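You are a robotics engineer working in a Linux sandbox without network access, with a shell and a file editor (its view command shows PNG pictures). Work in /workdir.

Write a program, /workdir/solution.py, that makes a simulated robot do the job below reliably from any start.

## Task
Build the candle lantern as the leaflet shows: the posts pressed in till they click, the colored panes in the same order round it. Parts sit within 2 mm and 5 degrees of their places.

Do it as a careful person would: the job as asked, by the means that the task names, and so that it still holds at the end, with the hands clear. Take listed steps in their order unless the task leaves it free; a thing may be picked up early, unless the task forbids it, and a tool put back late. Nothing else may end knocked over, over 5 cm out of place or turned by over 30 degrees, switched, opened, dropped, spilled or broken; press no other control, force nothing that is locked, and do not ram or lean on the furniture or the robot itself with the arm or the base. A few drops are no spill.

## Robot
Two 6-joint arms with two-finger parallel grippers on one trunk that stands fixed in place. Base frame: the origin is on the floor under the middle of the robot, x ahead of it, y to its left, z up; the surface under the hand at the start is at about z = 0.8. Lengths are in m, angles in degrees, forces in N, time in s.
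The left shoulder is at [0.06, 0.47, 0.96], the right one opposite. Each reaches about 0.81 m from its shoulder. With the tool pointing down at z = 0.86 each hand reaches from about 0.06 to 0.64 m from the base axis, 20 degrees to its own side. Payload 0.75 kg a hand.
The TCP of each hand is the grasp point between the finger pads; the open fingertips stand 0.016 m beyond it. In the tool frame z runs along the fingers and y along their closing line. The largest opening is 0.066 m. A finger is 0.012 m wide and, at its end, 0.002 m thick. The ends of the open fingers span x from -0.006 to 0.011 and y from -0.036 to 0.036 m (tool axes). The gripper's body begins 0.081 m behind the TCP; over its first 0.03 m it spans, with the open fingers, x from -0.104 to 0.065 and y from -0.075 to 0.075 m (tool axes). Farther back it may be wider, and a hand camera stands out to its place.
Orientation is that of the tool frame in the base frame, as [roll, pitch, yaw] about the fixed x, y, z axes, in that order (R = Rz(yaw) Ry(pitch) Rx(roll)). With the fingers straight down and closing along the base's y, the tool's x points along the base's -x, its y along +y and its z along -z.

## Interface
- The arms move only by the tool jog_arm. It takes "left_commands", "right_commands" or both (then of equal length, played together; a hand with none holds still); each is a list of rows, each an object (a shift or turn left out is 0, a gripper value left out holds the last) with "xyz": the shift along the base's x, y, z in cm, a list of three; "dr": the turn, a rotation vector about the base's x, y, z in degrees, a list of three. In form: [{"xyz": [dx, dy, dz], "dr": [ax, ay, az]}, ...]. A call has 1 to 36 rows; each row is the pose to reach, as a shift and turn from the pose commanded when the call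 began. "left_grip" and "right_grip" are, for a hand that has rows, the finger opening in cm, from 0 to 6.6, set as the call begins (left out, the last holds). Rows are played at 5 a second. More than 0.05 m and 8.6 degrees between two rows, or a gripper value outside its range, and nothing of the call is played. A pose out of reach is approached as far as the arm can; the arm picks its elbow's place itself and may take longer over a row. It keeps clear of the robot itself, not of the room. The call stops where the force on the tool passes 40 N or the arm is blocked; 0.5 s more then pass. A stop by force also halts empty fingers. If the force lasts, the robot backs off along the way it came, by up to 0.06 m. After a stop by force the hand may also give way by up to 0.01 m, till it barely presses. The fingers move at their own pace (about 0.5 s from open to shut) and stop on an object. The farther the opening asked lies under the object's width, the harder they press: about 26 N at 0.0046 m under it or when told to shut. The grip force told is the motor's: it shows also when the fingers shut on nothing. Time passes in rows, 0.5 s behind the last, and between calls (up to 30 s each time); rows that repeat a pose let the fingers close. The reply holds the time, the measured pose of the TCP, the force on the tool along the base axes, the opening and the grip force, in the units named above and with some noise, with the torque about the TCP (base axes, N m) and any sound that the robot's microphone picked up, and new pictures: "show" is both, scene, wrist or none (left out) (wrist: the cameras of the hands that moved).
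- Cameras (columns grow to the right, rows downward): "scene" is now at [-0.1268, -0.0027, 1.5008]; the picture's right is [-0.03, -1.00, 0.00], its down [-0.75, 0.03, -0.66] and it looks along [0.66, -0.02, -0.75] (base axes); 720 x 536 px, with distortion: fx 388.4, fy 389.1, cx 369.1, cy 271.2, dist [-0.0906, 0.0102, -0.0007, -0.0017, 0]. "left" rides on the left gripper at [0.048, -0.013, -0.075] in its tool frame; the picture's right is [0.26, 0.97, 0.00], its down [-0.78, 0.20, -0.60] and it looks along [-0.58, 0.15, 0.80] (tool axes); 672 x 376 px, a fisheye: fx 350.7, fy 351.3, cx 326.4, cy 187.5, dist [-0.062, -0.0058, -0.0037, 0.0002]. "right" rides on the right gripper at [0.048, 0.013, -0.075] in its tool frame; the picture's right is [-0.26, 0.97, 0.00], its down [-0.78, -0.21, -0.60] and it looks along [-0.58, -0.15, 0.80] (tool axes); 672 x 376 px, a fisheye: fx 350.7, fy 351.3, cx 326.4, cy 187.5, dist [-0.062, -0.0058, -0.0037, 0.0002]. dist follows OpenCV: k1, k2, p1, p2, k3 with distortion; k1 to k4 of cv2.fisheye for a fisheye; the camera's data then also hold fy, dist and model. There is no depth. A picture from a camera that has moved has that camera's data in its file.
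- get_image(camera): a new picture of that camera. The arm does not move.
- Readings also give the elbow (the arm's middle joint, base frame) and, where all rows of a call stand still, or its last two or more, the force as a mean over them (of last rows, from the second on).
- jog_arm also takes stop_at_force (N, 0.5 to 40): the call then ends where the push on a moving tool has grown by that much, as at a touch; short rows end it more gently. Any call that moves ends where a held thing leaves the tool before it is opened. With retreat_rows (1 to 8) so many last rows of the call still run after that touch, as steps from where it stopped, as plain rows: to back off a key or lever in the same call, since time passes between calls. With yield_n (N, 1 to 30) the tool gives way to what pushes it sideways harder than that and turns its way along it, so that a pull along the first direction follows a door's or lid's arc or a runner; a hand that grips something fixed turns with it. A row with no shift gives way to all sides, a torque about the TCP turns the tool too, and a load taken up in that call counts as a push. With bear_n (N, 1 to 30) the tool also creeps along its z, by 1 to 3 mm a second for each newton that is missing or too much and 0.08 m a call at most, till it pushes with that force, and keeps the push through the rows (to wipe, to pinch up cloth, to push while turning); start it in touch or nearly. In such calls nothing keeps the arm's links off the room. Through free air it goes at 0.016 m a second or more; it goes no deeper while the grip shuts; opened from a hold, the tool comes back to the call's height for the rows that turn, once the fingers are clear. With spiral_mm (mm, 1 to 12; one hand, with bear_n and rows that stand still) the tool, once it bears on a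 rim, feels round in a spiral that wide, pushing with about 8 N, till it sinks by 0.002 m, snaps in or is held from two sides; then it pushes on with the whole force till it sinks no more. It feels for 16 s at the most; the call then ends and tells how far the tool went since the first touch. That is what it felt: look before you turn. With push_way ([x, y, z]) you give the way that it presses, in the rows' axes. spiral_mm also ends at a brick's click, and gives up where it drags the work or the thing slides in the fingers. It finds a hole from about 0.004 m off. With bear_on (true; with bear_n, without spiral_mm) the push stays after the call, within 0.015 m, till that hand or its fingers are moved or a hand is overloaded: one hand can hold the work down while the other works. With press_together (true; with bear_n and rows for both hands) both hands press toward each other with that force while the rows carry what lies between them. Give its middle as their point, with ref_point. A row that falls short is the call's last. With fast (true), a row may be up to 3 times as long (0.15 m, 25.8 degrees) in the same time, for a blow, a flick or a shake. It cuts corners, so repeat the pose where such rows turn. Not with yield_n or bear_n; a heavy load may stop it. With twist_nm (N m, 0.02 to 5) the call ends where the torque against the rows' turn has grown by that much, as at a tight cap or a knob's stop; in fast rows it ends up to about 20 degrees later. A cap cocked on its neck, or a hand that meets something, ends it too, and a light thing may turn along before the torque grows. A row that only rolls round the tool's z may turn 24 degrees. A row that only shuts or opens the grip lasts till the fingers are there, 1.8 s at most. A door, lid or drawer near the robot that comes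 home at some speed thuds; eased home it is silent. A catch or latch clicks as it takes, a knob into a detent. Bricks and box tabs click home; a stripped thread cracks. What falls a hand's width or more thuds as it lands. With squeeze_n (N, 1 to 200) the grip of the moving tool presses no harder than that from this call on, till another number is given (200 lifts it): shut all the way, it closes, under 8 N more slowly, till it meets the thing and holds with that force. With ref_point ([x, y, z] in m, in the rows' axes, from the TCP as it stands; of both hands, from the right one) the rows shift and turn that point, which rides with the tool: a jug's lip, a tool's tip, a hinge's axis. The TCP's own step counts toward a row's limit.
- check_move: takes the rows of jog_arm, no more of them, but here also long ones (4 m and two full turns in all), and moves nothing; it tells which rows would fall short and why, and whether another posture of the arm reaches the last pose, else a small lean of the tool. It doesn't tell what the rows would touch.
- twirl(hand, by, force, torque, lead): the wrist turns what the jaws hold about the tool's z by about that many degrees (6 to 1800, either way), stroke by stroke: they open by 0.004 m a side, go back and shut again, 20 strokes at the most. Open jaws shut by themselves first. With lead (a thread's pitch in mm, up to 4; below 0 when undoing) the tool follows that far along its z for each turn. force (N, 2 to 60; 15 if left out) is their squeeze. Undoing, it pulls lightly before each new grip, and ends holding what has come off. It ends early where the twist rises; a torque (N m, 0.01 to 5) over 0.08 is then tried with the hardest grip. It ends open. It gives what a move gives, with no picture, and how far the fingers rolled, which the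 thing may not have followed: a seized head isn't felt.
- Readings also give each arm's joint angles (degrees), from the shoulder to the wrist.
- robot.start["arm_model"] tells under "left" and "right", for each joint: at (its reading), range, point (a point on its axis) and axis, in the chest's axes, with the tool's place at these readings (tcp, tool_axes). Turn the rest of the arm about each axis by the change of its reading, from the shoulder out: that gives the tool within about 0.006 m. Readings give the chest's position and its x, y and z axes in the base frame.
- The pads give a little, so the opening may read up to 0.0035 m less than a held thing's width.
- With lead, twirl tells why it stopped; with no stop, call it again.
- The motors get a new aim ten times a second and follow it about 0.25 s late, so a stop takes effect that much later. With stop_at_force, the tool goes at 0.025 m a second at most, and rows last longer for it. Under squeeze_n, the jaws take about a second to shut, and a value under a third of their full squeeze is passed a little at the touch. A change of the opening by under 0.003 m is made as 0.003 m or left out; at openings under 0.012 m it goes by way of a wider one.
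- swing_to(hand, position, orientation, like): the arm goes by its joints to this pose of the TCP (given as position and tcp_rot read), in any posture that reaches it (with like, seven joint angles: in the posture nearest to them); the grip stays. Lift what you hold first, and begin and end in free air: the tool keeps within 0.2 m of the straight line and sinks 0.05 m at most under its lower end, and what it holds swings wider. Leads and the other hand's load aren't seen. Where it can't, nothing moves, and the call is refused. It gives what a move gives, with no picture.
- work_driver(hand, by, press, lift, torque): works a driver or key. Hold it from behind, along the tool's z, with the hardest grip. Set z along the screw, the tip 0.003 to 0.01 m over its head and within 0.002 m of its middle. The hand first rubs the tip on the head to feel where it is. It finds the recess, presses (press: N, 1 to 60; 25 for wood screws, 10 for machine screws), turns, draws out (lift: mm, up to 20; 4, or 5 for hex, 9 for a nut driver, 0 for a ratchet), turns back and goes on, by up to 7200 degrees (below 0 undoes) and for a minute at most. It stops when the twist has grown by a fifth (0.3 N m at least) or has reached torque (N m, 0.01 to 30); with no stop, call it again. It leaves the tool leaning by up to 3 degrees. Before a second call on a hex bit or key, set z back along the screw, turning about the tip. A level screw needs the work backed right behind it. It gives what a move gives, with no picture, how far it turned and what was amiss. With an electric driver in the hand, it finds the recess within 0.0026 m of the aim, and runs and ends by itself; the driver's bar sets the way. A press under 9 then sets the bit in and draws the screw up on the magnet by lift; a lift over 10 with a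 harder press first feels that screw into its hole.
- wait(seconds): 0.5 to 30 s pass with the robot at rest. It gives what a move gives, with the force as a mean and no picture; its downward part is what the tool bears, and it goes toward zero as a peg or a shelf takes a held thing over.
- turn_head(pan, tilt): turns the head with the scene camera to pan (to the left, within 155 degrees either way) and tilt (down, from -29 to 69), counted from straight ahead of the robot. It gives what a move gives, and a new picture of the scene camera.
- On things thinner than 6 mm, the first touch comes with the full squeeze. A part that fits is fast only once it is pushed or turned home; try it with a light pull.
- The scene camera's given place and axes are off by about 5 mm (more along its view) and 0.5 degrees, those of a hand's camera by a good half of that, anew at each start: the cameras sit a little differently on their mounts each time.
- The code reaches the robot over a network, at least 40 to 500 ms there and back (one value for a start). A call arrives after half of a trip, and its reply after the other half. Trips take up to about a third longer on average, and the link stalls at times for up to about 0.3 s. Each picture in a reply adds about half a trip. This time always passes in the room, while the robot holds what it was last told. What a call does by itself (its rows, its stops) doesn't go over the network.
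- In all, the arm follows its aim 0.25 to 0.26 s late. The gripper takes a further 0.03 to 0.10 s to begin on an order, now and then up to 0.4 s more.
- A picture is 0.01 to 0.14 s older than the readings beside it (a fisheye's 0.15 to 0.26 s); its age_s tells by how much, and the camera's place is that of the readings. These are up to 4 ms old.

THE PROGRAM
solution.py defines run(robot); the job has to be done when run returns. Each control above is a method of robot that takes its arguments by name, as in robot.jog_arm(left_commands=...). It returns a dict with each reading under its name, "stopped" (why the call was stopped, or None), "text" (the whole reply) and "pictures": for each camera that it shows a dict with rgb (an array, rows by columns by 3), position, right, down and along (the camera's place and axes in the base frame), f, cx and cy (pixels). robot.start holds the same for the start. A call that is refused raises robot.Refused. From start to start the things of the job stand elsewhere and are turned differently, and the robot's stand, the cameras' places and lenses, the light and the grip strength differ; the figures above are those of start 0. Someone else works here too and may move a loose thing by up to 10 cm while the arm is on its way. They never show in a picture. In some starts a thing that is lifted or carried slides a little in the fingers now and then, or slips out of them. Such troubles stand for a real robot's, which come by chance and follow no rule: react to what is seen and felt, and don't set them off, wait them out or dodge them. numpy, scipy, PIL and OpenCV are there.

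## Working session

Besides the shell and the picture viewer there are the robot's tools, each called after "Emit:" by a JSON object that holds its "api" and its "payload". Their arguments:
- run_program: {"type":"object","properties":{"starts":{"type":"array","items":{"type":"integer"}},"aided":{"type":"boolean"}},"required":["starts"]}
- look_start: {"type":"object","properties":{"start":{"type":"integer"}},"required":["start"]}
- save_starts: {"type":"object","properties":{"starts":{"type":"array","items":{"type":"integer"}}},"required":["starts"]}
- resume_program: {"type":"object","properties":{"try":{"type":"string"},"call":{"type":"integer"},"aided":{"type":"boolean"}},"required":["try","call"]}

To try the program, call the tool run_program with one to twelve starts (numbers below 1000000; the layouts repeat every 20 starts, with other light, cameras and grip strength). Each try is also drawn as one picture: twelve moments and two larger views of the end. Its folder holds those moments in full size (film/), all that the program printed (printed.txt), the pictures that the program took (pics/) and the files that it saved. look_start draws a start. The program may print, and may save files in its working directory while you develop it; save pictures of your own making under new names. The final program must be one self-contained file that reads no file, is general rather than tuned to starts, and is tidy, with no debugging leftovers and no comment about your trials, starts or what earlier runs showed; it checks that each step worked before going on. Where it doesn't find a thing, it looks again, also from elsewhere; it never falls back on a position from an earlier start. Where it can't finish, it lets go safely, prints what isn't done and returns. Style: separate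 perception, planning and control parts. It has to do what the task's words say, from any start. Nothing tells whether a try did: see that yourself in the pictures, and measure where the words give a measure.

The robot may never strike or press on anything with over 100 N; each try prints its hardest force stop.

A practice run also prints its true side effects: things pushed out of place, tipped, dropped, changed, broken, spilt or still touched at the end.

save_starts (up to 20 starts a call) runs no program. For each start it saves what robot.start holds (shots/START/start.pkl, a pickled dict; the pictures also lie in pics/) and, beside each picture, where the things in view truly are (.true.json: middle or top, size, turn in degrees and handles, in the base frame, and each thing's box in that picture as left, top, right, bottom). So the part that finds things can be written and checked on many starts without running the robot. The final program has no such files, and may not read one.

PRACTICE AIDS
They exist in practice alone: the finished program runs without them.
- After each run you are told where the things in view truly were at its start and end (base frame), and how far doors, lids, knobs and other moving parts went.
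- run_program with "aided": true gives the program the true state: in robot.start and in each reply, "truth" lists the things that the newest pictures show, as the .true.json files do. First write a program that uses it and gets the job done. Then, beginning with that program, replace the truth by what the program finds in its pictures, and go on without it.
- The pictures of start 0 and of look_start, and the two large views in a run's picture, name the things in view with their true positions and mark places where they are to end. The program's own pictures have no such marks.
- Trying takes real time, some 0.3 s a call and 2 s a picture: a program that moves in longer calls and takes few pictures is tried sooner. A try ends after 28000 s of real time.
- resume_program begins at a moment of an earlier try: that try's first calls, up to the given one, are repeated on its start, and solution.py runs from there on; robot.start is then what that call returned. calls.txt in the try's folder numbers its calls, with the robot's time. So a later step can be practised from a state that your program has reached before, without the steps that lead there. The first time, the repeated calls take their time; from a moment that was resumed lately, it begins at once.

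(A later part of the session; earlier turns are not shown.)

```bash
cd /workdir && cat src/b_picture.py src/c_belief.py
```

```text
# ======================================================================================
# Perception: pictures, and the belief about arms and parts that is fitted to their edges
# ======================================================================================

class Picture:
    """One camera picture with its lens, and the edges in it."""

    DIRECTIONS = 8

    def __init__(self, data):
        self.rgb = data["rgb"].astype(np.float32)
        self.size = np.array(self.rgb.shape[1::-1])
        self.focal, self.centre = np.array([data["f"], data["fy"]]), np.array([data["cx"], data["cy"]])
        self.distortion, self.fisheye = np.array(data["dist"]), data["model"] == "fisheye"
        axes = np.array([data["right"], data["down"], data["along"]]).T
        self.pose = posed(Rotation.from_matrix(axes).as_matrix(), data["position"])
        self.gaps = None

    def project(self, points):
        """Pixels of points that are given in the camera's frame."""
        xy, z, k = points[..., :2], points[..., 2:], self.distortion
        if self.fisheye:
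            radius = np.linalg.norm(xy, axis=-1, keepdims=True) + 1e-12
            angle = np.minimum(np.arctan2(radius, z), 1.35)
            return xy / radius * angle * np.polyval([*k[::-1], 1], angle ** 2) * self.focal + self.centre
        xy = np.clip(xy / np.maximum(z, 0.01), -1.6, 1.6)
        square = np.sum(xy ** 2, axis=-1, keepdims=True)
        slant = np.array([k[3], k[2]])
        bent = xy * (np.polyval([k[4], k[1], k[0], 1], square) + 2 * (xy @ slant)[..., None]) + square * slant
        return bent * self.focal + self.centre

    def project_edges(self, points, directions):
        """Pixels of edge points, and the edges' normals there."""
        pixels = self.project(points)
        along = unit(self.project(points + 1e-4 * directions) - pixels)
        return pixels, along[..., ::-1] * (-1, 1)

    def sample(self, pixels):
        grid = pixels.astype(np.float32).reshape(len(pixels), -1, 2)
        values = cv2.remap(self.rgb, grid, None, cv2.INTER_CUBIC, borderMode=cv2.BORDER_REPLICATE)
        return values.reshape(*pixels.shape[:-1], 3)

    def shows(self, pixels):
        inside = np.all((pixels > 4) & (pixels < self.size - 5), axis=-1)
        return inside & (np.linalg.norm(pixels - self.centre, axis=-1) < (335 if self.fisheye else np.inf))

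    def edge_gaps(self, pixels, normals):
        """How far each pixel is from an edge that runs the same way."""
        if self.gaps is None:
            smooth = cv2.GaussianBlur(np.log(self.rgb + 20), None, 1.0)
            across, down = (cv2.Sobel(smooth, cv2.CV_32F, *order) / 8 for order in ((1, 0), (0, 1)))
            edges = cv2.Canny((across * 1000).astype(np.int16), (down * 1000).astype(np.int16), 18, 32,
                              L2gradient=True) > 0
            angle = np.arctan2(2 * np.sum(across * down, 2), np.sum(across ** 2 - down ** 2, 2)) / 2
            sector = np.pi / self.DIRECTIONS
            self.gaps = np.array([cv2.distanceTransform(
                np.uint8(~(edges & (np.abs(wrap(angle - k * sector, np.pi)) < sector))), cv2.DIST_L2, 3)
                for k in range(self.DIRECTIONS)])
        column, row = np.moveaxis(np.clip(np.rint(pixels), 0, self.size - 1).astype(int), -1, 0)
        way = np.rint(np.arctan2(normals[..., 1], normals[..., 0]) / np.pi * self.DIRECTIONS).astype(int)
        return self.gaps[way % self.DIRECTIONS, row, column]

    def find_edges(self, pixels, normals, reach):
        """For each pixel, the offset along its normal to the most likely edge, and that edge's weight."""
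        offsets = np.arange(-reach - 1.5, reach + 1.6, 0.25)
        line = pixels[:, None] + offsets[:, None] * normals[:, None]
        along = normals[:, None, ::-1] * (1, -1)
        profile = sum(self.sample(line + k * along) for k in (-1.2, 0, 1.2)) / 3
        slope = np.linalg.norm(profile[:, 6:] - profile[:, :-6], axis=2)
        offsets = offsets[3:-3]
        contrast = slope / (profile[:, 3:-3].mean(2) + 20)
        peaks = np.zeros(slope.shape, bool)
        peaks[:, 1:-1] = (slope[:, 1:-1] >= slope[:, :-2]) & (slope[:, 1:-1] > slope[:, 2:])
        merit = peaks * np.minimum(contrast, 0.3) * np.exp(-(offsets / reach) ** 2)
        rows, best = np.arange(len(pixels)), np.clip(merit.argmax(1), 1, len(offsets) - 2)
        before, peak, after = (slope[rows, best + k] for k in (-1, 0, 1))
        fine = np.clip((before - after) / (before - 2 * peak + after - 1e-9) / 2, -1, 1) * 0.25
        return offsets[best] + fine, peaks[rows, best] * np.clip((contrast[rows, best] - 0.04) / 0.12, 0, 1)


def finger_shape(side, hand):
    """The blade's outline at the tip; the finger on the camera's side shows other edges than its mate."""
    mirror = 1 if hand == "left" else -1
    near = (((8.5, -1.75, 14.4), (17.8, -22.9, -33)), ((7.8, -0.1, 14.5), (-0.4, 0.2, 15)),
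            ((-1.2, 0.1, 15.2), (-17.6, -4.5, -29.9)))
    far = (((8.4, 1.2, 14.9), (17.2, 21.1, -29.6)), ((-1.8, 0.1, 13.5), (-16.7, 4.3, -27.6)))
    shape = Shape()
    for ends in (near if side == -mirror else far):
        shape.line(*np.array(ends) * (1, mirror, 1))
    return shape


FINGER_HULLS = [ConvexHull(MM * np.array(corners)) for corners in (
    [(8.5, 0, 15), (8.5, 2, 15), (-1.5, 0, 15), (18, 22, -31), (18, 3, -31), (-17, 4, -29),
     (-29, 8, -65), (23, 28, -60), (-29, 40, -65), (21, 4, -60)],
    [(18 + 11.5 * np.cos(a), y, -52 + 11.5 * np.sin(a)) for a in np.arange(0, 6.2, 0.5) for y in (4, 25)])]


def behind_finger(points, eye, margin):
    """Which points a finger hides; points and eye are in the frame of the finger on the side of +y."""
    hidden = np.zeros(len(points), bool)
    for hull in FINGER_HULLS:
        normals, levels = hull.equations[:, :3], hull.equations[:, 3] - margin
        rate = (eye - points) @ normals.T + 1e-12
        crossing = -(points @ normals.T + levels) / rate
        hidden |= np.where(rate < 0, crossing, 0).max(1).clip(0) < np.where(rate > 0, crossing, 1).min(1).clip(max=1)
    return hidden


@dataclass
class Body:
    shape: Shape
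    pose: np.ndarray
    parent: str = None
    slack: np.ndarray = None


@dataclass
class Sighting:
    """How well a part's edges matched a picture."""
    points: int = 0
    match: float = 0.0

    def __bool__(self):
        return self.points >= 12 and self.match > 0.5


class Belief:
    """A Kalman filter over the arms' joint offsets, the cameras' mounts and the poses of the parts.

    A part's pose is relative to its parent: the room, a hand, or the part that it is fixed to.
    """

    OFFSET_SPREAD = np.array([0.8, 0.5, 0.5, 2.5, 1.6, 2.5]) * DEG
    MOUNT_SPREAD = spread(1.8, 1.8, 0.3, 0.3)
    PLAY_SPREAD = spread(0.4, 0.4, 0.15, 0.15)
    GRIP_SLACK = np.array([3 * MM, 0.3 * MM, 4 * MM, 0.5 * DEG, 4 * DEG, 0.5 * DEG])
    TABLE_SLACK = spread(6, 0, 0, 4)

    def __init__(self, mounts):
        self.mounts = mounts
        self.linkages = {hand: Linkage(hand) for hand in HANDS}
        self.joints, self.openings = {}, {}
        self.bodies, self.blocks = {}, {}
        self.mean, self.covariance = np.zeros(0), np.zeros((0, 0))
        self.random = np.random.default_rng(0)
        for hand in HANDS:
            self.restart((hand, "offsets"), self.OFFSET_SPREAD)
            self.restart((hand, "mount"), self.MOUNT_SPREAD)
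            self.restart((hand, "play"), self.PLAY_SPREAD)

    def restart(self, key, deviations):
        if key not in self.blocks:
            self.blocks[key] = slice(len(self.mean), len(self.mean) + 6)
            self.mean, self.covariance = np.pad(self.mean, (0, 6)), np.pad(self.covariance, (0, 6))
        block = self.blocks[key]
        self.mean[block] = self.covariance[block] = self.covariance[:, block] = 0
        self.covariance[block, block] = np.diag(deviations ** 2)

    def doubt(self, key, deviations):
        self.covariance[self.blocks[key], self.blocks[key]] += np.diag(deviations ** 2)

    def place(self, name, shape, pose, deviations, parent=None):
        """Starts afresh with a part at this pose in the room."""
        slack = self.GRIP_SLACK if parent in HANDS else None if parent else self.TABLE_SLACK
        self.bodies[name] = Body(shape, inverse(self.pose(parent)) @ pose, parent, slack)
        self.restart(name, deviations)

    def attach(self, name, parent, deviations):
        self.place(name, self.bodies[name].shape, self.pose(name), deviations, parent)

    def offsets(self, hand):
        return self.mean[self.blocks[hand, "offsets"]]

    def pose(self, name, state=None):
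        """The pose in the room of a part, a hand's tool, a finger (hand, side) or a camera (hand, "mount")."""
        state = self.mean if state is None else state
        if name is None:
            return np.eye(4)
        if name in HANDS:
            tool = self.linkages[name].tool(self.joints[name] + state[self.blocks[name, "offsets"]])
            return tool @ nudge(state[self.blocks[name, "play"]])
        if name in self.bodies:
            body = self.bodies[name]
            pivot = shift() if body.parent in HANDS else shift(*body.pose[:3, 3])
            return self.pose(body.parent, state) @ pivot @ nudge(state[self.blocks[name]]) @ inverse(pivot) @ body.pose
        hand, which = name
        if which == "mount":
            mount, step = self.mounts[hand], state[self.blocks[name]]
            return self.pose(hand, state) @ posed(turn(step[3:]) @ mount, mount[:3, 3] + step[:3])
        return self.pose(hand, state) @ shift(y=which * self.openings[hand] / 2)

    def relative(self, name, frame, state=None):
        return inverse(self.pose(frame, state)) @ self.pose(name, state)

    def chain(self, name):
        """The blocks of the state on which a pose depends."""
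        if name is None:
            return set()
        if name in HANDS:
            return {(name, "offsets"), (name, "play")}
        if name in self.bodies:
            return {name} | self.chain(self.bodies[name].parent)
        return ({name} & set(self.blocks)) | self.chain(name[0])

    def linearised(self, name, frame, state):
        """A relative pose and its derivative by the state."""
        pose = self.relative(name, frame, state)
        slopes = np.zeros((6, len(state)))
        for key in self.chain(name) ^ self.chain(frame):
            for k in range(self.blocks[key].start, self.blocks[key].stop):
                varied = state.copy()
                varied[k] += 1e-6
                change = (inverse(pose) @ self.relative(name, frame, varied) - np.eye(4)) / 1e-6
                slopes[:, k] = *change[:3, 3], change[2, 1], change[0, 2], change[1, 0]
        return pose, slopes

    def uncertainty(self, name, frame):
        slopes = self.linearised(name, frame, self.mean)[1]
        return slopes @ self.covariance @ slopes.T + 1e-12 * np.eye(6)

    def correct(self, name, frame, pose, information, gradient):
        """Takes in a measured relative pose, given as a quadratic cost about that pose."""
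        state = self.mean
        for _ in range(3):
            predicted, slopes = self.linearised(name, frame, state)
            shared = self.covariance @ slopes.T
            gain = shared @ np.linalg.inv(np.eye(6) + information @ slopes @ shared)
            miss = step_of(inverse(pose) @ predicted) + slopes @ (self.mean - state)
            state = self.mean - gain @ (gradient + information @ miss)
        self.mean = state
        self.covariance = self.covariance - gain @ information @ shared.T
        self.covariance = (self.covariance + self.covariance.T) / 2

    def observe(self, hand, picture, names):
        """Fits the named parts to a hand's picture, one after the other, and tells how well each was seen."""
        self.restart((hand, "play"), self.PLAY_SPREAD)
        if self.openings[hand] > 40 * MM:
            for side in (-1, 1):
                self.track(hand, picture, (hand, side), finger_shape(side, hand))
        return {name: self.track(hand, picture, name, self.bodies[name].shape) for name in names}

    def unhidden(self, name, camera, points):
        """Which points of a part, given in the camera's frame, no finger and no other part hides."""
        clear = np.ones(len(points), bool)
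        if name in self.bodies:
            points = points - 0.5 * MM * unit(points)
            for hand, side in itertools.product(HANDS, (-1, 1)):
                view = np.diag([1, side, 1, 1]) @ self.relative(camera, (hand, side))
                margin = 0.0 if self.bodies[name].parent == hand else 1.2 * MM
                clear &= ~behind_finger(apply(view, points), view[:3, 3], margin)
            for other in self.bodies.keys() - {name}:
                view = self.relative(camera, other)
                margin = 0.0 if self.bodies[name].parent == other else 0.8 * MM
                clear &= ~self.bodies[other].shape.hides(apply(view, points), view[:3, 3], margin)
        return clear

    def visible_edges(self, picture, camera, name, shape, pose):
        """Evenly spaced edge points of a part at this pose before the camera that can be told apart."""
        eye = inverse(pose)[:3, 3]
        points, directions = shape.outline(eye)
        pixels = picture.project(apply(pose, points))
        lengths = np.linalg.norm(picture.project(apply(pose, points + MM * directions)) - pixels, axis=1)
        keep = (np.diff(np.cumsum(lengths) // 4.5, prepend=0) > 0) & picture.shows(pixels)
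        points, directions = points[keep], directions[keep]
        keep = ~shape.hides(points, eye, -0.1 * MM) & self.unhidden(name, camera, apply(pose, points))
        points, directions = points[keep], directions[keep]
        pixels, normals = picture.project_edges(apply(pose, points), directions @ pose[:3, :3].T)
        apart = pixels[None] - pixels[:, None]
        across = np.abs(np.sum(apart * normals[:, None], 2))
        crowded = np.any((np.linalg.norm(apart, axis=2) < 4.2) & (across > 0.5) & (across < 3)
                         & (np.abs(normals @ normals.T) > 0.97), axis=1)
        aside = 0.3 * MM * unit(np.cross(directions, points - eye))
        inner = np.all([shape.hides(2 * points - eye + side * aside, eye, 0) for side in (-1, 1)], axis=0)
        return points[~(crowded & inner)], directions[~(crowded & inner)]

    def track(self, hand, picture, name, shape):
        """Fits one part. If it matches clearly better where it may have slid to, that place is taken."""
        camera = (hand, "mount")

        def fitted():
            fit = EdgeFit(picture, self.relative(name, camera), self.uncertainty(name, camera),
                          lambda pose: self.visible_edges(picture, camera, name, shape, pose))
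            fit.run(self.random)
            return fit

        fit = fitted()
        if name in self.bodies and self.bodies[name].slack is not None and fit.sighting.match < 0.93:
            covariance = self.covariance.copy()
            self.doubt(name, self.bodies[name].slack)
            moved = fitted()
            if moved.sighting and moved.sighting.match > fit.sighting.match + 0.06:
                fit = moved
            else:
                self.covariance = covariance
        if fit.sighting:
            self.correct(name, camera, fit.pose, fit.information, fit.gradient)
        return fit.sighting


class EdgeFit:
    """Finds the pose of one part before a camera, near a predicted one, at which its edges lie on the picture's."""

    EDGE_NOISE, INDEPENDENT_POINTS = 0.4, 40

    def __init__(self, picture, predicted, covariance, edges_at):
        self.picture, self.predicted, self.covariance, self.edges_at = picture, predicted, covariance, edges_at
        self.pose, self.sighting = predicted, Sighting()
        self.information = self.gradient = self.points = self.directions = None

    def pixels(self):
        return self.picture.project_edges(apply(self.pose, self.points), self.directions @ self.pose[:3, :3].T)

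    def slopes(self):
        """How each edge pixel moves with a step of the pose."""
        def at(step):
            return self.picture.project(apply(self.pose @ nudge(step), self.points))
        return np.stack([at(step) - at(0 * step) for step in 1e-6 * np.eye(6)], axis=-1) / 1e-6

    def search(self, random):
        """Tries many poses within the uncertainty and narrows in on the best."""
        root = np.linalg.cholesky(self.covariance)
        slopes = self.slopes().reshape(-1, 6) @ root
        stiffness = slopes.T @ slopes / len(self.points)
        blur = np.sqrt(np.trace(stiffness))
        if blur < 1.5:
            return
        some = random.permutation(len(self.points))[:70]
        points, normals = self.points[some], self.pixels()[1][some]
        draws = 1.2 * random.standard_normal((int(np.clip(400 * blur, 1000, 9000)), 6))
        for tolerance in [t for t in (10, 6, 4) if t < blur] + [2.5, 2]:
            steps = draws @ root.T
            moved = np.einsum("kij,nj->kni", Rotation.from_rotvec(steps[:, 3:]).as_matrix(), points) + steps[:, None, :3]
            pixels = self.picture.project(apply(self.predicted, moved))
            hits = np.maximum(0, 1 - (self.picture.edge_gaps(pixels, normals[None]) / tolerance) ** 2)
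            score = np.where(self.picture.shows(pixels), hits, 0.4).mean(1) - 0.004 * np.sum(draws ** 2, 1)
            best = np.argsort(-score)[:40]
            self.pose = self.predicted @ nudge(steps[best[0]])
            scatter = np.linalg.inv(stiffness / (0.3 * tolerance) ** 2 + 4 * np.eye(6))
            draws = np.repeat(draws[best], 40, 0) + random.multivariate_normal(np.zeros(6), scatter, 1600)

    def refine(self, reach):
        pixels, normals = self.pixels()
        offsets, weights = self.picture.find_edges(pixels, normals, reach)
        slopes = np.einsum("ni,nik->nk", normals, self.slopes())
        prior = np.linalg.inv(self.covariance)
        strayed = step_of(inverse(self.predicted) @ self.pose)
        scale = min(1, self.INDEPENDENT_POINTS / (weights.sum() + 1e-9)) / self.EDGE_NOISE ** 2
        step = np.zeros(6)
        for _ in range(8):
            trust = scale * weights / (1 + ((slopes @ step - offsets) / (reach / 4)) ** 2)
            self.information = slopes.T * trust @ slopes
            step = np.linalg.solve(self.information + prior, slopes.T @ (trust * offsets) - prior @ strayed)
        misses = slopes @ step - offsets
        self.pose, self.gradient = self.pose @ nudge(step), slopes.T @ (trust * misses)
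        self.sighting = Sighting(len(pixels), float(np.mean((np.abs(misses) < 1) & (weights > 0.1))))

    def run(self, random):
        for reach in (None, 4, 2.5, 2):
            self.points, self.directions = self.edges_at(self.pose)
            if len(self.points) < 12:
                self.sighting = Sighting(len(self.points))
                return
            if reach is None:
                self.search(random)
            else:
                self.refine(reach)
```

```bash
cd /workdir && cat src/g_plan.py
```

```text
# ======================================================================================
# Planning: the leaflet's steps, grips, routes, and where the lantern has to stand for them
# ======================================================================================

DOWN = turn(Y * np.pi)


def grip(along, height, tilt, roll=0):
    """The tool in a part's frame, from millimetres and degrees; it leans toward its camera's side."""
    return shift(along * MM, 0, height * MM) @ turn(X * roll * DEG) @ turn(-Y * tilt * DEG) @ DOWN @ shift(x=-3 * MM)


@dataclass
class Kind:
    """How a kind of part is handled."""
    shape: Shape
    grips: list
    symmetry: int       # turns about its z axis that leave it alike
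    width: float        # between the pads
    opening: float      # of the fingers on their way to it
    lift: float = 0.0   # that frees it from its rack
    depth: float = 0.0  # from the rim of its place down to its seat
    foot: float = 0.0   # height of the face that goes in first
    half: float = 0.0   # half the length of that face
    play: float = 0.0   # to each side, in its place

    def turns(self):
        return np.array([turn(Z * 2 * np.pi * k / self.symmetry) for k in range(self.symmetry)])

    def holds(self):
        """Tool poses in the part's frame, by turn and grip."""
        return self.turns()[:, None] @ np.array(self.grips)

    def awkwardness(self):
        return np.array([(lean_of(pose @ DOWN) / (30 * DEG)) ** 2 for pose in self.grips])


KINDS = {
    "plinth": Kind(PLINTH, [shift(y=side * 41 * MM) @ grip(-tilt / 5, 8 - tilt / 30, tilt)
                            for side in (-1, 1) for tilt in (0, 15, 30)], 4, 42 * MM, 58 * MM),
    "candle": Kind(CANDLE, [grip(0, 42, 0), grip(0, 40, 15), grip(0, 40, 30), grip(0, 38, 45), grip(0, 32, 60)],
                   12, 37.5 * MM, 62 * MM, lift=15 * MM, depth=11 * MM, play=0.85 * MM),
    "post": Kind(POST, [grip(0, 62, 0), grip(0, 68, 15), grip(0, 80, 25), grip(0, 80, 38), grip(0, 70, 60)],
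                 4, 16 * MM, 42 * MM, lift=25 * MM, depth=10 * MM, foot=-10 * MM, half=4.5 * MM, play=0.35 * MM),
    "pane": Kind(PANE, [grip(-20, 86, 0), grip(12, 86, 15), grip(6, 87, 25), grip(8, 88, 35)],
                 2, 3 * MM, 24 * MM, lift=25 * MM, depth=100 * MM, half=43 * MM, play=0.5 * MM),
    "top": Kind(TOP, [grip(-10 if tilt == 0 else 0, 54 if roll == 0 else 52, tilt, roll) for tilt in (0, 15, 30, 45)
                      for roll in (0, -20, 20, -35, 35)],
                2, 14 * MM, 44 * MM, lift=15 * MM, depth=11 * MM, half=30 * MM, play=1.5 * MM),
}


def kind_of(name):
    return KINDS[name.split()[-1]]


@dataclass(eq=False)
class Step:
    """A part, the hand that fits it and its seat in the lantern's frame."""
    name: str
    hand: str
    seat: np.ndarray
    any_side: bool = False  # the lantern still looks alike from all four sides

    @property
    def kind(self):
        return kind_of(self.name)


STEPS = [
    Step("candle", "left", shift(z=-11 * MM), any_side=True),
    Step("first post", "left", shift(48 * MM, 48 * MM), any_side=True),
    Step("second post", "left", shift(48 * MM, -48 * MM)),
    Step("third post", "left", shift(-48 * MM, 48 * MM)),
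    Step("fourth post", "left", shift(-48 * MM, -48 * MM)),
    Step("pink pane", "right", level(-48 * MM, 0, 0, 90 * DEG), any_side=True),
    Step("blue pane", "right", level(0, 48 * MM, 0, 0)),
    Step("green pane", "right", level(0, -48 * MM, 0, 0)),
    Step("yellow pane", "right", level(48 * MM, 0, 0, 90 * DEG)),
    Step("top", "right", shift(z=100 * MM)),
]


def gripper_cloud(opening):
    """Points on the fingers and, with a margin, on the gripper's body, in the tool's frame."""
    blade = FINGER_HULLS[0]
    ends = blade.points[np.unique(np.sort(blade.simplices[:, [[0, 1], [1, 2], [2, 0]]].reshape(-1, 2)), axis=0)]
    finger = np.vstack([*np.linspace(ends[:, 0], ends[:, 1], 7), FINGER_HULLS[1].points[::2]]) + Y * opening / 2
    body = np.mgrid[-108:70:16, -79:80:15.8, -109:-76:16].reshape(3, -1).T
    body = body[(body[:, 2] == -77) | (np.abs(body[:, 0] + 20) == 88) | (np.abs(body[:, 1]) > 78)]
    wrist = np.mgrid[-60:61:30, -60:61:30, -220:-120:30].reshape(3, -1).T
    return np.vstack([finger, finger * (1, -1, 1), body * MM, wrist * MM])


class Obstacles:
    """Shapes at their poses, and the table."""

    def __init__(self, items):
        self.items = [(shape, inverse(pose)) for shape, pose in items]

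    def clearance(self, points):
        return min([points[:, 2].min() - TABLE] + [shape.distance(apply(view, points)) for shape, view in self.items])

    def crowding(self, tool, cloud):
        """A cost that grows as the gripper comes near something; infinite where it would touch."""
        gap = self.clearance(apply(tool, cloud))
        return np.inf if gap < 1 * MM else max(0.0, 1 - gap / (10 * MM)) ** 2


def squares_gap(stands, pose, half):
    """The gap between the plinth, at each of the stands, and a rectangle on the table."""
    local = inverse(level(*pose[:3, 3], yaw_of(pose))) @ stands
    centres, axes = local[:, :2, 3], local[:, :2, :2]
    along_rectangle = np.abs(centres) - half - 62 * MM * np.abs(axes).sum(2)
    along_plinth = np.abs(np.einsum("ni,nij->nj", centres, axes)) - 62 * MM - np.einsum("i,nij->nj", half, np.abs(axes))
    return np.maximum(along_rectangle.max(1), along_plinth.max(1))


class Planner:
    """Chooses grips, routes and stands from what is believed. It moves nothing."""

    HEADROOM, ROUTE_GAP, STAND_GAP, SPARE = 16 * MM, 20 * MM, 8 * MM, 0.45

    def __init__(self, belief):
        self.belief, self.linkages = belief, belief.linkages
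        self.boards, self.quarter = [], np.eye(4)

    @property
    def lantern(self):
        return self.belief.pose("plinth") @ self.quarter

    def seated(self):
        return [name for name, body in self.belief.bodies.items() if body.parent == "plinth"]

    def obstacles(self, *without):
        parts = [(body.shape, self.belief.pose(name)) for name, body in self.belief.bodies.items()
                 if name not in without and body.parent not in HANDS]
        return Obstacles(parts + [(BOARD, pose) for pose in self.boards])

    # Grips

    def hold_costs(self, hand, kind, pose, rise, obstacles, opening):
        """By turn and grip: the cost of holding a part at this pose and raising it."""
        tools, cloud = pose @ kind.holds(), gripper_cloud(opening)
        costs = np.maximum(self.linkages[hand].strain(tools), self.linkages[hand].strain(raised(tools, rise)))
        for index in zip(*np.nonzero(np.isfinite(costs))):
            costs[index] += obstacles.crowding(tools[index], cloud)
        return costs

    def pick_costs(self, step):
        kind = step.kind
        return kind.awkwardness() + self.hold_costs(step.hand, kind, self.belief.pose(step.name), kind.lift,
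                                                    self.obstacles(step.name), kind.opening)

    def choose_hold(self, step):
        """The tool's pose in the part's frame that serves best to take it and to fit it, or None."""
        kind, picks = step.kind, self.pick_costs(step)
        costs = picks + self.hold_costs(step.hand, kind, self.lantern @ step.seat, kind.depth + self.HEADROOM,
                                        self.obstacles(step.name), kind.width + 10 * MM).min(0)
        best = np.unravel_index(costs.argmin(), costs.shape)
        return kind.holds()[best] if np.isfinite(costs[best]) else None

    def choose_seat(self, step):
        """Among the turns of the seat that are alike: the best for the part as it is held, or None."""
        kind = replace(step.kind, grips=[self.belief.relative(step.hand, step.name)])
        costs = self.hold_costs(step.hand, kind, self.lantern @ step.seat, kind.depth + self.HEADROOM / 2,
                                self.obstacles(), kind.width)[:, 0]
        return self.quarter @ step.seat @ kind.turns()[costs.argmin()] if np.isfinite(costs.min()) else None

    def as_gripped(self, hand, name, hold):
        """A part's pose in the tool's frame once the pads have squared and centred it."""
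        step = step_of(self.belief.relative(name, hand) @ hold)
        return nudge(step * (1, 0, 1, 0, 1, 0)) @ inverse(hold)

    def neighbours(self, name):
        """The loose parts nearest to a part; they help to tell it from its like."""
        place = self.belief.pose(name)[:3, 3]
        gaps = {other: np.linalg.norm(self.belief.pose(other)[:3, 3] - place)
                for other, body in self.belief.bodies.items() if other != name and body.parent is None}
        return [other for other in sorted(gaps, key=gaps.get)[:2] if gaps[other] < 0.12]

    # Routes

    def within_reach(self, hand, tool, pivot):
        """The pose, leaned toward the shoulder about the pivot as far as the arm's reach requires."""
        axis = unit(np.cross(pivot - self.linkages[hand].shoulder, Z))
        leaned = np.array([shift(*pivot) @ turn(axis * angle) @ shift(*-pivot) @ tool
                           for angle in np.arange(0, 80, 2) * DEG])
        return leaned[np.argmax(self.linkages[hand].solve(leaned)[:, 2] > Linkage.LOW[2] + 2 * DEG)]

    def load(self, hand, opening):
        """Points on the gripper and on what it holds, in the tool's frame."""
        held = [apply(self.belief.relative(name, hand), body.shape.cloud())
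                for name, body in self.belief.bodies.items() if body.parent == hand]
        return np.vstack([gripper_cloud(opening), *held])

    def route(self, hand, goal, opening):
        """Tool poses that lead up, across and down to the goal, no higher than it takes to keep clear."""
        linkage, cloud, obstacles = self.linkages[hand], self.load(hand, opening), self.obstacles()

        def climb(tool, height):
            points = apply(tool, cloud)
            lowest = points[points[:, 2].argmin()]
            rises = np.linspace(0, max(0, height - lowest[2]), 2 + int(max(0, height - lowest[2]) / (25 * MM)))
            return [self.within_reach(hand, raised(tool, rise), lowest + Z * rise) for rise in rises]

        routes = []
        for height in np.arange(0.8, 1.03, 0.03):
            up, down = climb(self.belief.pose(hand), height), climb(goal, height)
            first, last = linkage.solve(up[-1]), linkage.solve(down[-1])
            count = 2 + int(np.max(np.abs(last - first) / (np.array([3, 3, 5, 6, 6, 6.5]) * DEG)))
            across = [linkage.tool(joints) for joints in np.linspace(first, last, count)]
            gap = min(obstacles.clearance(apply(tool, cloud)) for tool in across)
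            routes.append((gap, up[1:] + across + down[::-1]))
            if gap > self.ROUTE_GAP:
                break
        return max(routes, key=lambda route: route[0])[1]

    def viewpoints(self, hand, target):
        """Tool poses from which the hand's camera sees the target between the fingers, the best first."""
        linkage, eye = self.linkages[hand], self.belief.mounts[hand][:3, 3]
        heading, obstacles = yaw_of(posed(np.outer(target - linkage.shoulder, X), target)), self.obstacles()
        cloud, views = gripper_cloud(66 * MM), []
        for yaw, tilt, distance in itertools.product(range(-60, 61, 20), range(0, 41, 10), (0.23, 0.27, 0.32)):
            rotation = turn(Z * (heading + yaw * DEG)) @ turn(-Y * tilt * DEG) @ DOWN
            tool = posed(rotation, target - apply(rotation, eye * (1, 0, 1) + distance * np.array([-0.5, 0, 0.87])))
            cost = linkage.strain(tool) + (yaw / 60) ** 2 + (tilt / 30) ** 2 + 10 * distance
            if np.isfinite(cost) and obstacles.clearance(apply(tool, cloud)) > self.ROUTE_GAP:
                views.append((cost, tool))
        return [tool for _, tool in sorted(views, key=lambda view: view[0])]

    # Stands

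    def stand_costs(self, steps, stands, spare):
        """By step and stand of the lantern: the cost of the best way to do the step."""
        costs = []
        for step in steps:
            kind, linkage = step.kind, self.linkages[step.hand]
            earlier = Obstacles([(PLINTH, self.lantern)] + [(other.kind.shape, self.lantern @ other.seat)
                                                            for other in STEPS[:STEPS.index(step)]])
            cloud, holds = gripper_cloud(kind.width + 10 * MM), step.seat @ kind.holds()
            fixed = self.pick_costs(step).min(0) + [[earlier.crowding(self.lantern @ hold, cloud) for hold in row]
                                                    for row in holds]
            tools = stands[:, None] @ holds[np.isfinite(fixed)]
            strain = np.maximum(linkage.strain(tools, spare),
                                linkage.strain(raised(tools, kind.depth + self.HEADROOM), spare))
            costs.append(np.min(strain + fixed[np.isfinite(fixed)], axis=1, initial=np.inf))
        return np.array(costs)

    @staticmethod
    def merits(costs):
        """For each stand: how many steps in a row it serves, and a score that puts that number first."""
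        served = np.cumprod(np.isfinite(costs), axis=0).astype(bool)
        return served.sum(0), np.where(served, 100 - costs, 0).sum(0)

    def stand_gaps(self, stands):
        """How far the lantern would be from the boards, the loose parts and the end of the known table."""
        gaps = [squares_gap(stands, pose, np.array([102.5, 160]) * MM) for pose in self.boards]
        for name, body in self.belief.bodies.items():
            if body.parent is None and name != "plinth":
                pose = self.belief.pose(name)
                flat = level(*pose[:3, 3], yaw_of(pose))
                points = apply(inverse(flat) @ pose, body.shape.cloud())[:, :2]
                gaps.append(squares_gap(stands, flat @ shift(*(points.min(0) + points.max(0)) / 2), np.ptp(points, 0) / 2))
        known = np.array([pose[0, 3] for pose in self.boards])
        extent = 62 * MM * np.abs(stands[:, 0, :2]).sum(1)
        gaps += [stands[:, 0, 3] - extent - known.mean() + 115 * MM, known.mean() + 125 * MM - stands[:, 0, 3] - extent]
        return np.min(gaps, axis=0)

    def free_stands(self, yaws):
        """Stands between the boards, a centimetre apart."""
        sides = [pose[:2, 3] for pose in self.boards]
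        (x, y), half = np.mean(sides, axis=0), np.ptp(sides, axis=0)[1] / 2
        stands = np.array([level(x + dx, y + dy, PLINTH_TOP, yaw) for yaw in yaws
                           for dx in np.arange(-0.06, 0.061, 0.01) for dy in np.arange(0.2 - half, half - 0.2, 0.01)])
        return stands[self.stand_gaps(stands) > self.STAND_GAP]

    def choose_quarter(self, steps):
        """While the lantern is alike from all sides, names its sides as suits the coming steps best."""
        if steps[0].any_side:
            quarters = KINDS["plinth"].turns()
            self.quarter = quarters[self.merits(self.stand_costs(steps, self.belief.pose("plinth") @ quarters, 0.1))[1].argmax()]

    def better_stand(self, steps):
        """Where the lantern should be slid for the coming steps, or None if it may stay."""
        self.choose_quarter(steps)
        now = self.lantern
        served = self.merits(self.stand_costs(steps, now[None], 0.1))[0][0]
        if served == len(steps) or (served and not steps[0].any_side):
            return None
        period = 90 * DEG if steps[0].any_side else 360 * DEG
        stands = self.free_stands(yaw_of(now) + np.arange(0, 360, 7.5) * DEG)
        turns = wrap(np.arctan2(stands[:, 1, 0], stands[:, 0, 0]) - yaw_of(now), period)
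        effort = np.abs(turns) / (90 * DEG) + np.linalg.norm(stands[:, :2, 3] - now[:2, 3], axis=1) / 0.1
        for spare in (self.SPARE, self.SPARE / 2):
            counts, scores = self.merits(self.stand_costs(steps, stands, spare))
            if counts.max(initial=0) > served:
                best = np.argmax(scores - effort)
                return level(*stands[best, :3, 3], yaw_of(now) + turns[best])
        return None

    def slide_path(self, goal, turning):
        """Stands on the way to the goal; where a turning corner needs room, the way gives it."""
        now = self.lantern
        count = 2 + int(max(abs(turning) / (6 * DEG), np.linalg.norm(goal[:2, 3] - now[:2, 3]) / 0.012))
        steps = np.array([shift(x, y) for x, y in np.mgrid[-0.04:0.041:0.004, -0.06:0.061:0.004].reshape(2, -1).T])
        path = [now]
        for share in np.linspace(0, 1, count)[1:]:
            stands = steps @ level(*(now + share * (goal - now))[:3, 3], yaw_of(now) + share * turning)
            lack = np.maximum(0, self.STAND_GAP - self.stand_gaps(stands))
            path.append(stands[np.argmin(np.linalg.norm(steps[:, :2, 3], axis=1) + 5 * lack)])

    def choose_stroke(self, goal, favourite):
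        """Hand, handle, hold and stands of the stroke that slides the lantern farthest toward the goal."""
        seated, strokes = self.seated(), []
        turning = wrap(yaw_of(goal) - yaw_of(self.lantern))
        for way in [turning] + [turning - np.sign(turning) * 2 * np.pi] * int(abs(turning) > 150 * DEG):
            path = self.slide_path(goal, way)
            for hand, name in itertools.product(HANDS, seated or ["plinth"]):
                kind = kind_of(name)
                holds = kind.holds().reshape(-1, 4, 4)
                tools = (path @ inverse(self.lantern) @ self.belief.pose(name))[:, None] @ holds
                strain = self.linkages[hand].strain(tools, 0.15)
                reached = np.cumprod(np.isfinite(strain), axis=0).astype(bool)
                for index in np.nonzero(reached[1])[0]:
                    count = reached[:, index].sum()
                    cost = (strain[:count, index].max() + np.tile(kind.awkwardness(), kind.symmetry)[index]
                            + 2 * (hand != favourite) + {"pane": 4, "candle": 8}.get(name.split()[-1], 0))
                    strokes.append((cost + 12 * (1 - count / len(path)) + 4 * (count < len(path)), hand, name,
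                                    holds[index], path[:count], tools[:count, index]))
        loose = self.obstacles("plinth", *seated)
        for _, hand, name, hold, stands, tools in sorted(strokes, key=lambda stroke: stroke[0]):
            cloud = gripper_cloud(kind_of(name).opening)
            if (np.isfinite(self.obstacles(name).crowding(tools[0], cloud))
                    and all(np.isfinite(loose.crowding(tool, cloud)) for tool in tools)):
                return hand, name, hold, stands
        return None
```

```bash
cd /workdir && cat src/m_arm.py src/p_job.py
```

```text
# ======================================================================================
# Control: soft, sticky joints are brought to the poses that the belief asks for
# ======================================================================================

def read_pose(reply, hand):
    rotation = Rotation.from_euler("xyz", reply[f"{hand}_tcp_rot"], degrees=True).as_matrix()
    return posed(rotation, reply[f"{hand}_position"])


def between(start, end, share):
    step = step_of(end @ inverse(start))[3:]
    return posed(turn(step * share) @ start, start[:3, 3] + share * (end - start)[:3, 3])


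def gap_between(first, second):
    """Distance and angle between two poses."""
    step = step_of(inverse(first) @ second)
    return np.linalg.norm(step[:3]), np.linalg.norm(step[3:])


class Rig:
    """The link to the robot: every reply updates the readings that the belief builds on."""

    def __init__(self, robot):
        self.robot, self.reply, self.sounds = robot, robot.start, []
        self.belief = Belief({hand: inverse(read_pose(robot.start, hand)) @ Picture(robot.start["pictures"][hand]).pose
                              for hand in HANDS})
        self.take(robot.start)
        self.arms = {hand: Arm(self, hand) for hand in HANDS}

    def take(self, reply):
        if reply.get("heard"):
            self.sounds.append(str(reply["heard"]))
        for hand in HANDS:
            if f"{hand}_position" in reply:
                self.reply = reply
                self.belief.joints[hand] = self.belief.linkages[hand].solve(read_pose(reply, hand))
                self.belief.openings[hand] = reply[f"{hand}_width"]
        return reply

    def call(self, control, **arguments):
        return self.take(getattr(self.robot, control)(**arguments))

    def picture(self, camera):
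        return Picture(self.call("get_image", camera=camera)["pictures"][camera])

    def heard(self, sound):
        return any(sound in text for text in self.sounds)


class Arm:
    """One arm. A joint stops short of its command by its friction band and sags under gravity."""

    BAND = np.array([0.24, 0.70, 0.47, 0.18, 0.15, 0.35]) * DEG
    GIVE = np.array([0.11, 0.11, 0.11, 0.9, 0.7, 0.9]) * DEG
    MASSES = ((1.3, 1, (0.03, 0, 0.15)), (1.0, 2, (0, 0, 0.17)), (1.1, 5, (0, 0, 0.09)))
    ROW_SHIFT, ROW_TURN, ROWS = 0.036, 7 * DEG, 36

    def __init__(self, rig, hand):
        self.rig, self.hand, self.belief = rig, hand, rig.belief
        self.linkage = rig.belief.linkages[hand]
        self.aim = read_pose(rig.reply, hand)

    @property
    def joints(self):
        return self.belief.joints[self.hand]

    @property
    def command(self):
        return self.linkage.solve(self.aim)

    @property
    def tool(self):
        return self.belief.pose(self.hand)

    @property
    def opening(self):
        return self.belief.openings[self.hand]

    @property
    def force(self):
        return np.array(self.rig.reply[f"{self.hand}_contact_force"])

    def joints_for(self, pose):
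        """The readings at which the tool is truly at this pose."""
        play = nudge(self.belief.mean[self.belief.blocks[self.hand, "play"]])
        return self.linkage.solve(pose @ inverse(play)) - self.belief.offsets(self.hand)

    def resting(self, joints):
        """The command that holds these joint angles in the middle of the friction bands."""
        frames, torque = self.linkage.frames(joints), np.zeros(6)
        for mass, link, centre in self.MASSES:
            torque[:link + 1] -= 9.8 * mass * self.linkage.jacobian(joints, apply(frames[link], centre))[2, :link + 1]
        return joints - self.GIVE * torque

    def play(self, commands, grip=None, **options):
        """Plays joint commands as rows and keeps track of the commanded pose."""
        poses = []
        for command in commands:
            pose, last = self.linkage.tool(command), poses[-1] if poses else self.aim
            distance, angle = gap_between(last, pose)
            count = int(max(distance / 0.048, angle / (8.3 * DEG))) + 1
            poses += [between(last, pose, (k + 1) / count) for k in range(count)]
        if grip is not None:
            options[f"{self.hand}_grip"] = float(np.clip(grip * 100, 0, 6.6))
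        for first in range(0, len(poses), self.ROWS):
            part = poses[first:first + self.ROWS]
            rows = [{"xyz": (100 * (pose - self.aim)[:3, 3]).tolist(),
                     "dr": (step_of(pose @ inverse(self.aim))[3:] / DEG).tolist()} for pose in part]
            reply = self.rig.call("jog_arm", **{f"{self.hand}_commands": rows}, **options)
            self.aim = part[-1]
            if reply["stopped"]:
                self.aim = read_pose(reply, self.hand)
                break
        return reply

    def follow(self, route, dwell=2, **options):
        """Leads the joints along a route of readings, each command ahead by the friction band."""
        route = np.array([self.joints, *route])
        lead, commands = np.zeros(6), []
        for before, joints in zip(route, route[1:]):
            lead = np.clip(lead + 8 * (joints - before), -self.BAND, self.BAND)
            commands.append(self.resting(joints) + lead)
        return self.play(commands + commands[-1:] * dwell + [self.resting(route[-1])], **options)

    def move(self, *poses, stride=ROW_SHIFT, **options):
        """Moves the tool along straight lines through the poses."""
        stops, route = [self.tool, *poses], []
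        for start, end in zip(stops, poses):
            distance, angle = gap_between(start, end)
            count = int(max(distance / stride, angle / self.ROW_TURN)) + 1
            route += [self.joints_for(between(start, end, (k + 1) / count)) for k in range(count)]
        return self.follow(route, **options)

    def relax(self):
        return self.follow([self.joints], dwell=0)

    def press(self, point, force):
        """Commands a straight downward push at a point on the tool."""
        torque = -force * self.linkage.jacobian(self.joints, point)[2]
        end = self.resting(self.joints) + self.GIVE * torque + self.BAND * np.tanh(torque)
        return self.play([*np.linspace(self.command, end, 5)[1:], end, end])

    def grip(self, opening, **options):
        return self.play([self.command] * 4, grip=opening, **options)

    def anchor(self):
        """Gives the arm a command that is known exactly, by way of a swing to where it stands."""
        pose = self.linkage.tool(self.resting(self.joints))
        self.rig.call("swing_to", hand=self.hand, position=pose[:3, 3].tolist(),
                      orientation=Rotation.from_matrix(pose[:3, :3]).as_euler("xyz", degrees=True).tolist())
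        self.aim = pose

    def look(self, *names):
        return self.belief.observe(self.hand, self.rig.picture(self.hand), names)


class Descent:
    """Brings a point on the tool down on a spot to within a fraction of a millimetre.

    Shoulder, elbow and wrist pitch always arrive sliding the same way, so their lag repeats and is learnt.
    The other joints stick while those move; they are stepped, or for the pan crept, till they are right.
    """

    LIFTING = np.array([0, 1, 1, 0, 1, 0], bool)
    RUN_UP = np.array([0, 0.4, 1, 0, 1, 0]) * DEG
    LEAST_STEP = np.array([0.12, 0, 0, 0.7, 0, 0.22]) * DEG
    CREEP_LEAD, CREEP_GAIN = 0.27 * DEG, 4.5
    WEIGHTS = np.array([1, 1, 1, 0.05, 0.05, 0.05])

    def __init__(self, arm):
        self.arm, self.trim, self.landings = arm, np.zeros(6), 0
        self.goal = self.way = None

    def rates(self, point, twist, free):
        """Changes of the free joints that best give a shift of the point and a turn."""
        rates = np.zeros(6)
        slopes = self.arm.linkage.jacobian(self.arm.joints, point)[:, free]
        rates[free] = np.linalg.lstsq(slopes * self.WEIGHTS[:, None], twist * self.WEIGHTS, rcond=None)[0]
        return rates

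    def aim(self, tool, point):
        """Finds the readings that put the point where this tool pose has it; joints nearly right stay."""
        joints = self.arm.joints
        self.way = self.rates(point, -np.eye(6)[2], self.LIFTING)
        miss = self.arm.joints_for(tool) - joints
        twist = self.arm.linkage.jacobian(joints, point) @ miss
        free = np.ones(6, bool)
        for joint in (3, 5):
            free[joint] = abs(miss[joint]) > self.LEAST_STEP[joint]
            miss = self.rates(point, twist, free)
        self.goal = joints + miss

    def commands(self, heights, sense=1, run_up=0.0):
        """Commands for these heights over the spot, on the way down (sense 1) or up (sense -1)."""
        miss = self.goal - self.arm.joints
        lead = np.where(self.LIFTING, sense * np.tanh(self.way * 10 * MM / (0.1 * DEG)), np.sign(miss)) * self.arm.BAND
        if abs(miss[0]) < self.LEAST_STEP[0]:
            lead[0] = np.clip(self.CREEP_GAIN * miss[0], -self.CREEP_LEAD, self.CREEP_LEAD) - miss[0]
        extra = np.sign(self.way) * np.maximum(0, self.RUN_UP - np.abs(self.way) * 10 * MM)
        return [self.arm.resting(self.goal - height * self.way - share * extra) + lead + self.trim
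                for height, share in zip(heights, np.broadcast_to(run_up, len(heights)))]

    def hover(self, height):
        """Backs off and comes down to this height over the spot."""
        shares = np.array([2 / 3, 1 / 3, 0, 0])
        self.arm.play(self.commands([height + 10 * MM] * 2, -1, 1.0) + self.commands(height + 10 * MM * shares, 1, shares))

    def learn(self, height):
        """Takes the lag of the lifting joints from a hover at this height."""
        self.landings += 1
        self.trim += self.LIFTING * (self.goal - height * self.way - self.arm.joints) / (self.landings + 0.4)

    def sink(self, height, depth):
        return self.arm.play(self.commands([*np.linspace(height, -depth, 6)[1:], -depth]))


# ======================================================================================
# The job: each step is done, checked, and tried again where it went wrong
# ======================================================================================

class Mishap(Exception):
    """Something went wrong that another try may put right."""


class Builder:
    PARKS = {"left": posed(DOWN, (0.3, 0.6, 1.08)), "right": posed(DOWN, (0.3, -0.6, 1.08))}
    IN_HAND = np.array([1 * MM, 0.5 * MM, 1 * MM, 1.5 * DEG, 2 * DEG, 1.5 * DEG])
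    SEARCH = np.array([(0, 0), (0, 0), (0, 0), (1, 0), (-1, 0), (0, 1), (0, -1), (0, 0),
                       (1, 1), (-1, -1), (1, -1), (-1, 1), (2, 0), (-2, 0), (0, 2), (0, -2)])

    def __init__(self, robot):
        self.rig = Rig(robot)
        self.belief, self.arms = self.rig.belief, self.rig.arms
        self.planner = Planner(self.belief)

    # Getting about

    def travel(self, hand, goal, opening=None):
        """Goes to a tool pose over whatever is in the way, once the other arm has made room."""
        for other in set(HANDS) - {hand}:
            self.park(other)
        arm = self.arms[hand]
        arm.move(*self.planner.route(hand, goal, max(arm.opening, opening or 0)), grip=opening)

    def park(self, hand):
        arm = self.arms[hand]
        if gap_between(arm.tool, self.PARKS[hand])[0] > 0.06:
            arm.move(*self.planner.route(hand, self.PARKS[hand], arm.opening))

    def lantern_parts(self):
        return ["plinth"] + [name for name in self.planner.seated() if name.endswith("post")]

    def inspect_lantern(self, hand, views=1):
        """Looks at the lantern with an empty hand."""
        target = self.belief.pose("plinth")[:3, 3] + Z * 40 * MM * (len(self.lantern_parts()) > 1)
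        tried = []
        for tool in self.planner.viewpoints(hand, target):
            if all(gap_between(tool, other)[1] > 35 * DEG for other in tried):
                tried.append(tool)
                self.travel(hand, tool, 66 * MM)
                views -= bool(self.arms[hand].look(*self.lantern_parts())["plinth"])
                if views == 0:
                    return
                if len(tried) == 4:
                    break
        raise Mishap("the lantern is not where it was")

    # Taking hold

    def reach_for(self, hand, name, hold, company):
        """Puts the open fingers round a part, guided by the hand's camera."""
        arm, kind = self.arms[hand], kind_of(name)

        def tool(back, aside=0.0):
            pose = self.belief.pose(name) @ hold
            return self.planner.within_reach(hand, pose @ shift(aside, 0, -back), pose[:3, 3])

        self.travel(hand, tool(85 * MM, 15 * MM), max(kind.opening, 50 * MM))
        if not arm.look(*company)[name]:
            raise Mishap(f"the {name} is not where it was")
        arm.move(tool(45 * MM), grip=kind.opening)
        arm.look(*company)
        arm.move(tool(0), stride=12 * MM)
        note('reach', name, fmt(inverse(hold) @ self.belief.relative(hand, name)))

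    def take(self, step):
        arm, kind, name = self.arms[step.hand], step.kind, step.name
        hold = self.planner.choose_hold(step)
        if hold is None:
            raise Mishap(f"the {name} is out of reach")
        note('hold', name, fmt(hold @ DOWN))
        self.reach_for(step.hand, name, hold, [name] + self.planner.neighbours(name))
        arm.grip(0)
        status(arm, 'gripped')
        self.belief.place(name, kind.shape, arm.tool @ self.planner.as_gripped(step.hand, name, hold), self.IN_HAND, step.hand)
        arm.move(raised(arm.tool, kind.lift), stride=6 * MM)
        self.check_held(step)
        note('held', fmt(hold @ self.belief.relative(name, step.hand)))

    def check_held(self, step, *others):
        arm = self.arms[step.hand]
        seen = arm.look(step.name, *others)
        if arm.opening < step.kind.width - 5 * MM or not seen[step.name]:
            raise Mishap(f"the {step.name} is not in the hand")
        return seen

    # Fitting

    def tool_for(self, step, seat, height, offset=(0, 0)):
        """The tool's pose with the held part this far over its seat."""
        return self.belief.pose("plinth") @ seat @ shift(*offset, height) @ self.belief.relative(step.hand, step.name)

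    def foot(self, step):
        return apply(self.belief.pose(step.name), Z * step.kind.foot)

    def foot_ends(self, step, seat):
        """Where the ends of the part's foot are, from their places on the rim."""
        ends = np.array([(-step.kind.half, 0, step.kind.foot), (step.kind.half, 0, step.kind.foot)])
        return apply(inverse(seat) @ self.belief.relative(step.name, "plinth"), ends) - ends - Z * step.kind.depth

    def enter(self, step, seat):
        """Lines the part up over its place and dips it, till it goes in."""
        arm, kind, descent = self.arms[step.hand], step.kind, Descent(self.arms[step.hand])
        for offset in self.SEARCH * kind.play:
            for _ in range(6):
                height = 3 * MM if descent.landings else 6 * MM
                descent.aim(self.tool_for(step, seat, kind.depth, offset), self.foot(step))
                descent.hover(height)
                self.check_held(step, *self.lantern_parts())
                descent.learn(height)
                descent.aim(self.tool_for(step, seat, kind.depth, offset), self.foot(step))
                slopes = arm.linkage.jacobian(arm.joints, self.foot(step)) @ (~descent.LIFTING * (descent.goal - arm.joints))
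                miss = np.linalg.norm(slopes[:2]) + kind.half * abs(slopes[5])
                note('  hover', (self.foot_ends(step, seat) / MM).round(2).tolist(), 'side %.2f' % (miss / MM), 'dq', ((descent.goal - height * descent.way - arm.joints) / DEG).round(2))
                if descent.landings > 1 and miss < 0.7 * kind.play:
                    break
            free = arm.force[2]
            descent.sink(height, 7 * MM)
            note('  SINK', offset / MM, (self.foot_ends(step, seat) / MM).round(2).tolist(), 'F', arm.force, 'free', free)
            if arm.force[2] - free < 6 and self.foot_ends(step, seat)[:, 2].max() < -3.5 * MM:
                self.check_held(step, *self.lantern_parts())
                note('  seen', (self.foot_ends(step, seat) / MM).round(2).tolist())
                if self.foot_ends(step, seat)[:, 2].max() < -3 * MM:
                    return
            self.belief.doubt("plinth", spread(0.7, 0, 0, 0.5))
        raise Mishap(f"the {step.name} does not go in")

    def click(self, step):
        """Presses a post ever harder till it clicks."""
        arm = self.arms[step.hand]
        for force in (12, 20, 28, 36, 44, 52):
            if self.rig.heard("snap"):
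                break
            arm.press(self.foot(step), force)
            status(arm, '  press %d' % force)
        arm.relax()
        return self.rig.heard("snap")

    def fit(self, step):
        arm, kind, name = self.arms[step.hand], step.kind, step.name
        seat = self.planner.choose_seat(step)
        if seat is None:
            raise Mishap(f"the {name}'s place is out of reach")
        above = self.tool_for(step, seat, kind.depth + 22 * MM)
        self.travel(step.hand, self.planner.within_reach(step.hand, above, apply(above, self.belief.relative(name, step.hand)[:3, 3])))
        if not self.check_held(step, *self.lantern_parts())["plinth"]:
            note('plinth not seen')
        self.rig.sounds.clear()
        self.enter(step, seat)
        arm.move(self.tool_for(step, seat, 0), stride=max(2 * MM, kind.depth / 12))
        status(arm, 'lowered'); note((self.foot_ends(step, seat) / MM).round(2).tolist())
        if name.endswith("post") and not self.click(step):
            note('NO CLICK')
        arm.grip(kind.opening)
        self.belief.place(name, kind.shape, self.belief.pose("plinth") @ seat, spread(1, 1.5, 1, 2), "plinth")
        self.belief.doubt("plinth", spread(1.5, 0, 0, 1))
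        arm.move(self.planner.within_reach(step.hand, arm.tool @ shift(z=-70 * MM), arm.tool[:3, 3]), stride=15 * MM)
        seen = arm.look(*dict.fromkeys([*self.lantern_parts(), name]))
        note('RESULT', name, seen[name], fmt(inverse(seat) @ self.belief.relative(name, "plinth")), true_offset(self, name, seat))
        self.belief.place(name, kind.shape, self.belief.pose("plinth") @ seat, spread(0.1, 0.1, 0.1, 0.3), "plinth")

    # Sliding the lantern

    def slide(self, goal, favourite):
        for _ in range(5):
            distance, angle = gap_between(self.planner.lantern, goal)
            stroke = self.planner.choose_stroke(goal, favourite) if distance > 6 * MM or angle > 4 * DEG else None
            if stroke is None:
                return
            hand, name, hold, stands = stroke
            note('stroke', hand, name, fmt(hold @ DOWN), fmt(stands[0]), fmt(stands[-1]))
            arm = self.arms[hand]
            self.reach_for(hand, name, hold, list(dict.fromkeys([*self.lantern_parts(), name])))
            arm.grip(0)
            held = inverse(self.planner.lantern) @ arm.tool
            arm.move(*(stands[1:] @ held))
            status(arm, 'slid')
            pose = arm.tool @ inverse(held) @ inverse(self.planner.quarter)
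            self.belief.place("plinth", PLINTH, level(*pose[:2, 3], self.belief.pose("plinth")[2, 3], yaw_of(pose)), spread(4, 1, 0.2, 4))
            arm.grip(kind_of(name).opening)
            arm.move(self.planner.within_reach(hand, arm.tool @ shift(z=-70 * MM), arm.tool[:3, 3]), stride=15 * MM)
            self.inspect_lantern(hand)
            note('slid to', fmt(self.planner.lantern), 'goal', fmt(goal))

    def build(self):
        for arm in self.arms.values():
            arm.anchor()
        self.survey()
        hand = None
        for index, step in enumerate(STEPS):
            note('=====', step.name)
            if step.hand != hand:
                hand = step.hand
                self.inspect_lantern(hand, 2)
            for _ in range(3):
                goal = self.planner.better_stand([later for later in STEPS[index:] if later.hand == hand])
                if goal is None:
                    break
                self.slide(goal, hand)
            self.take(step)
            self.fit(step)
        for hand in HANDS:
            self.park(hand)
```

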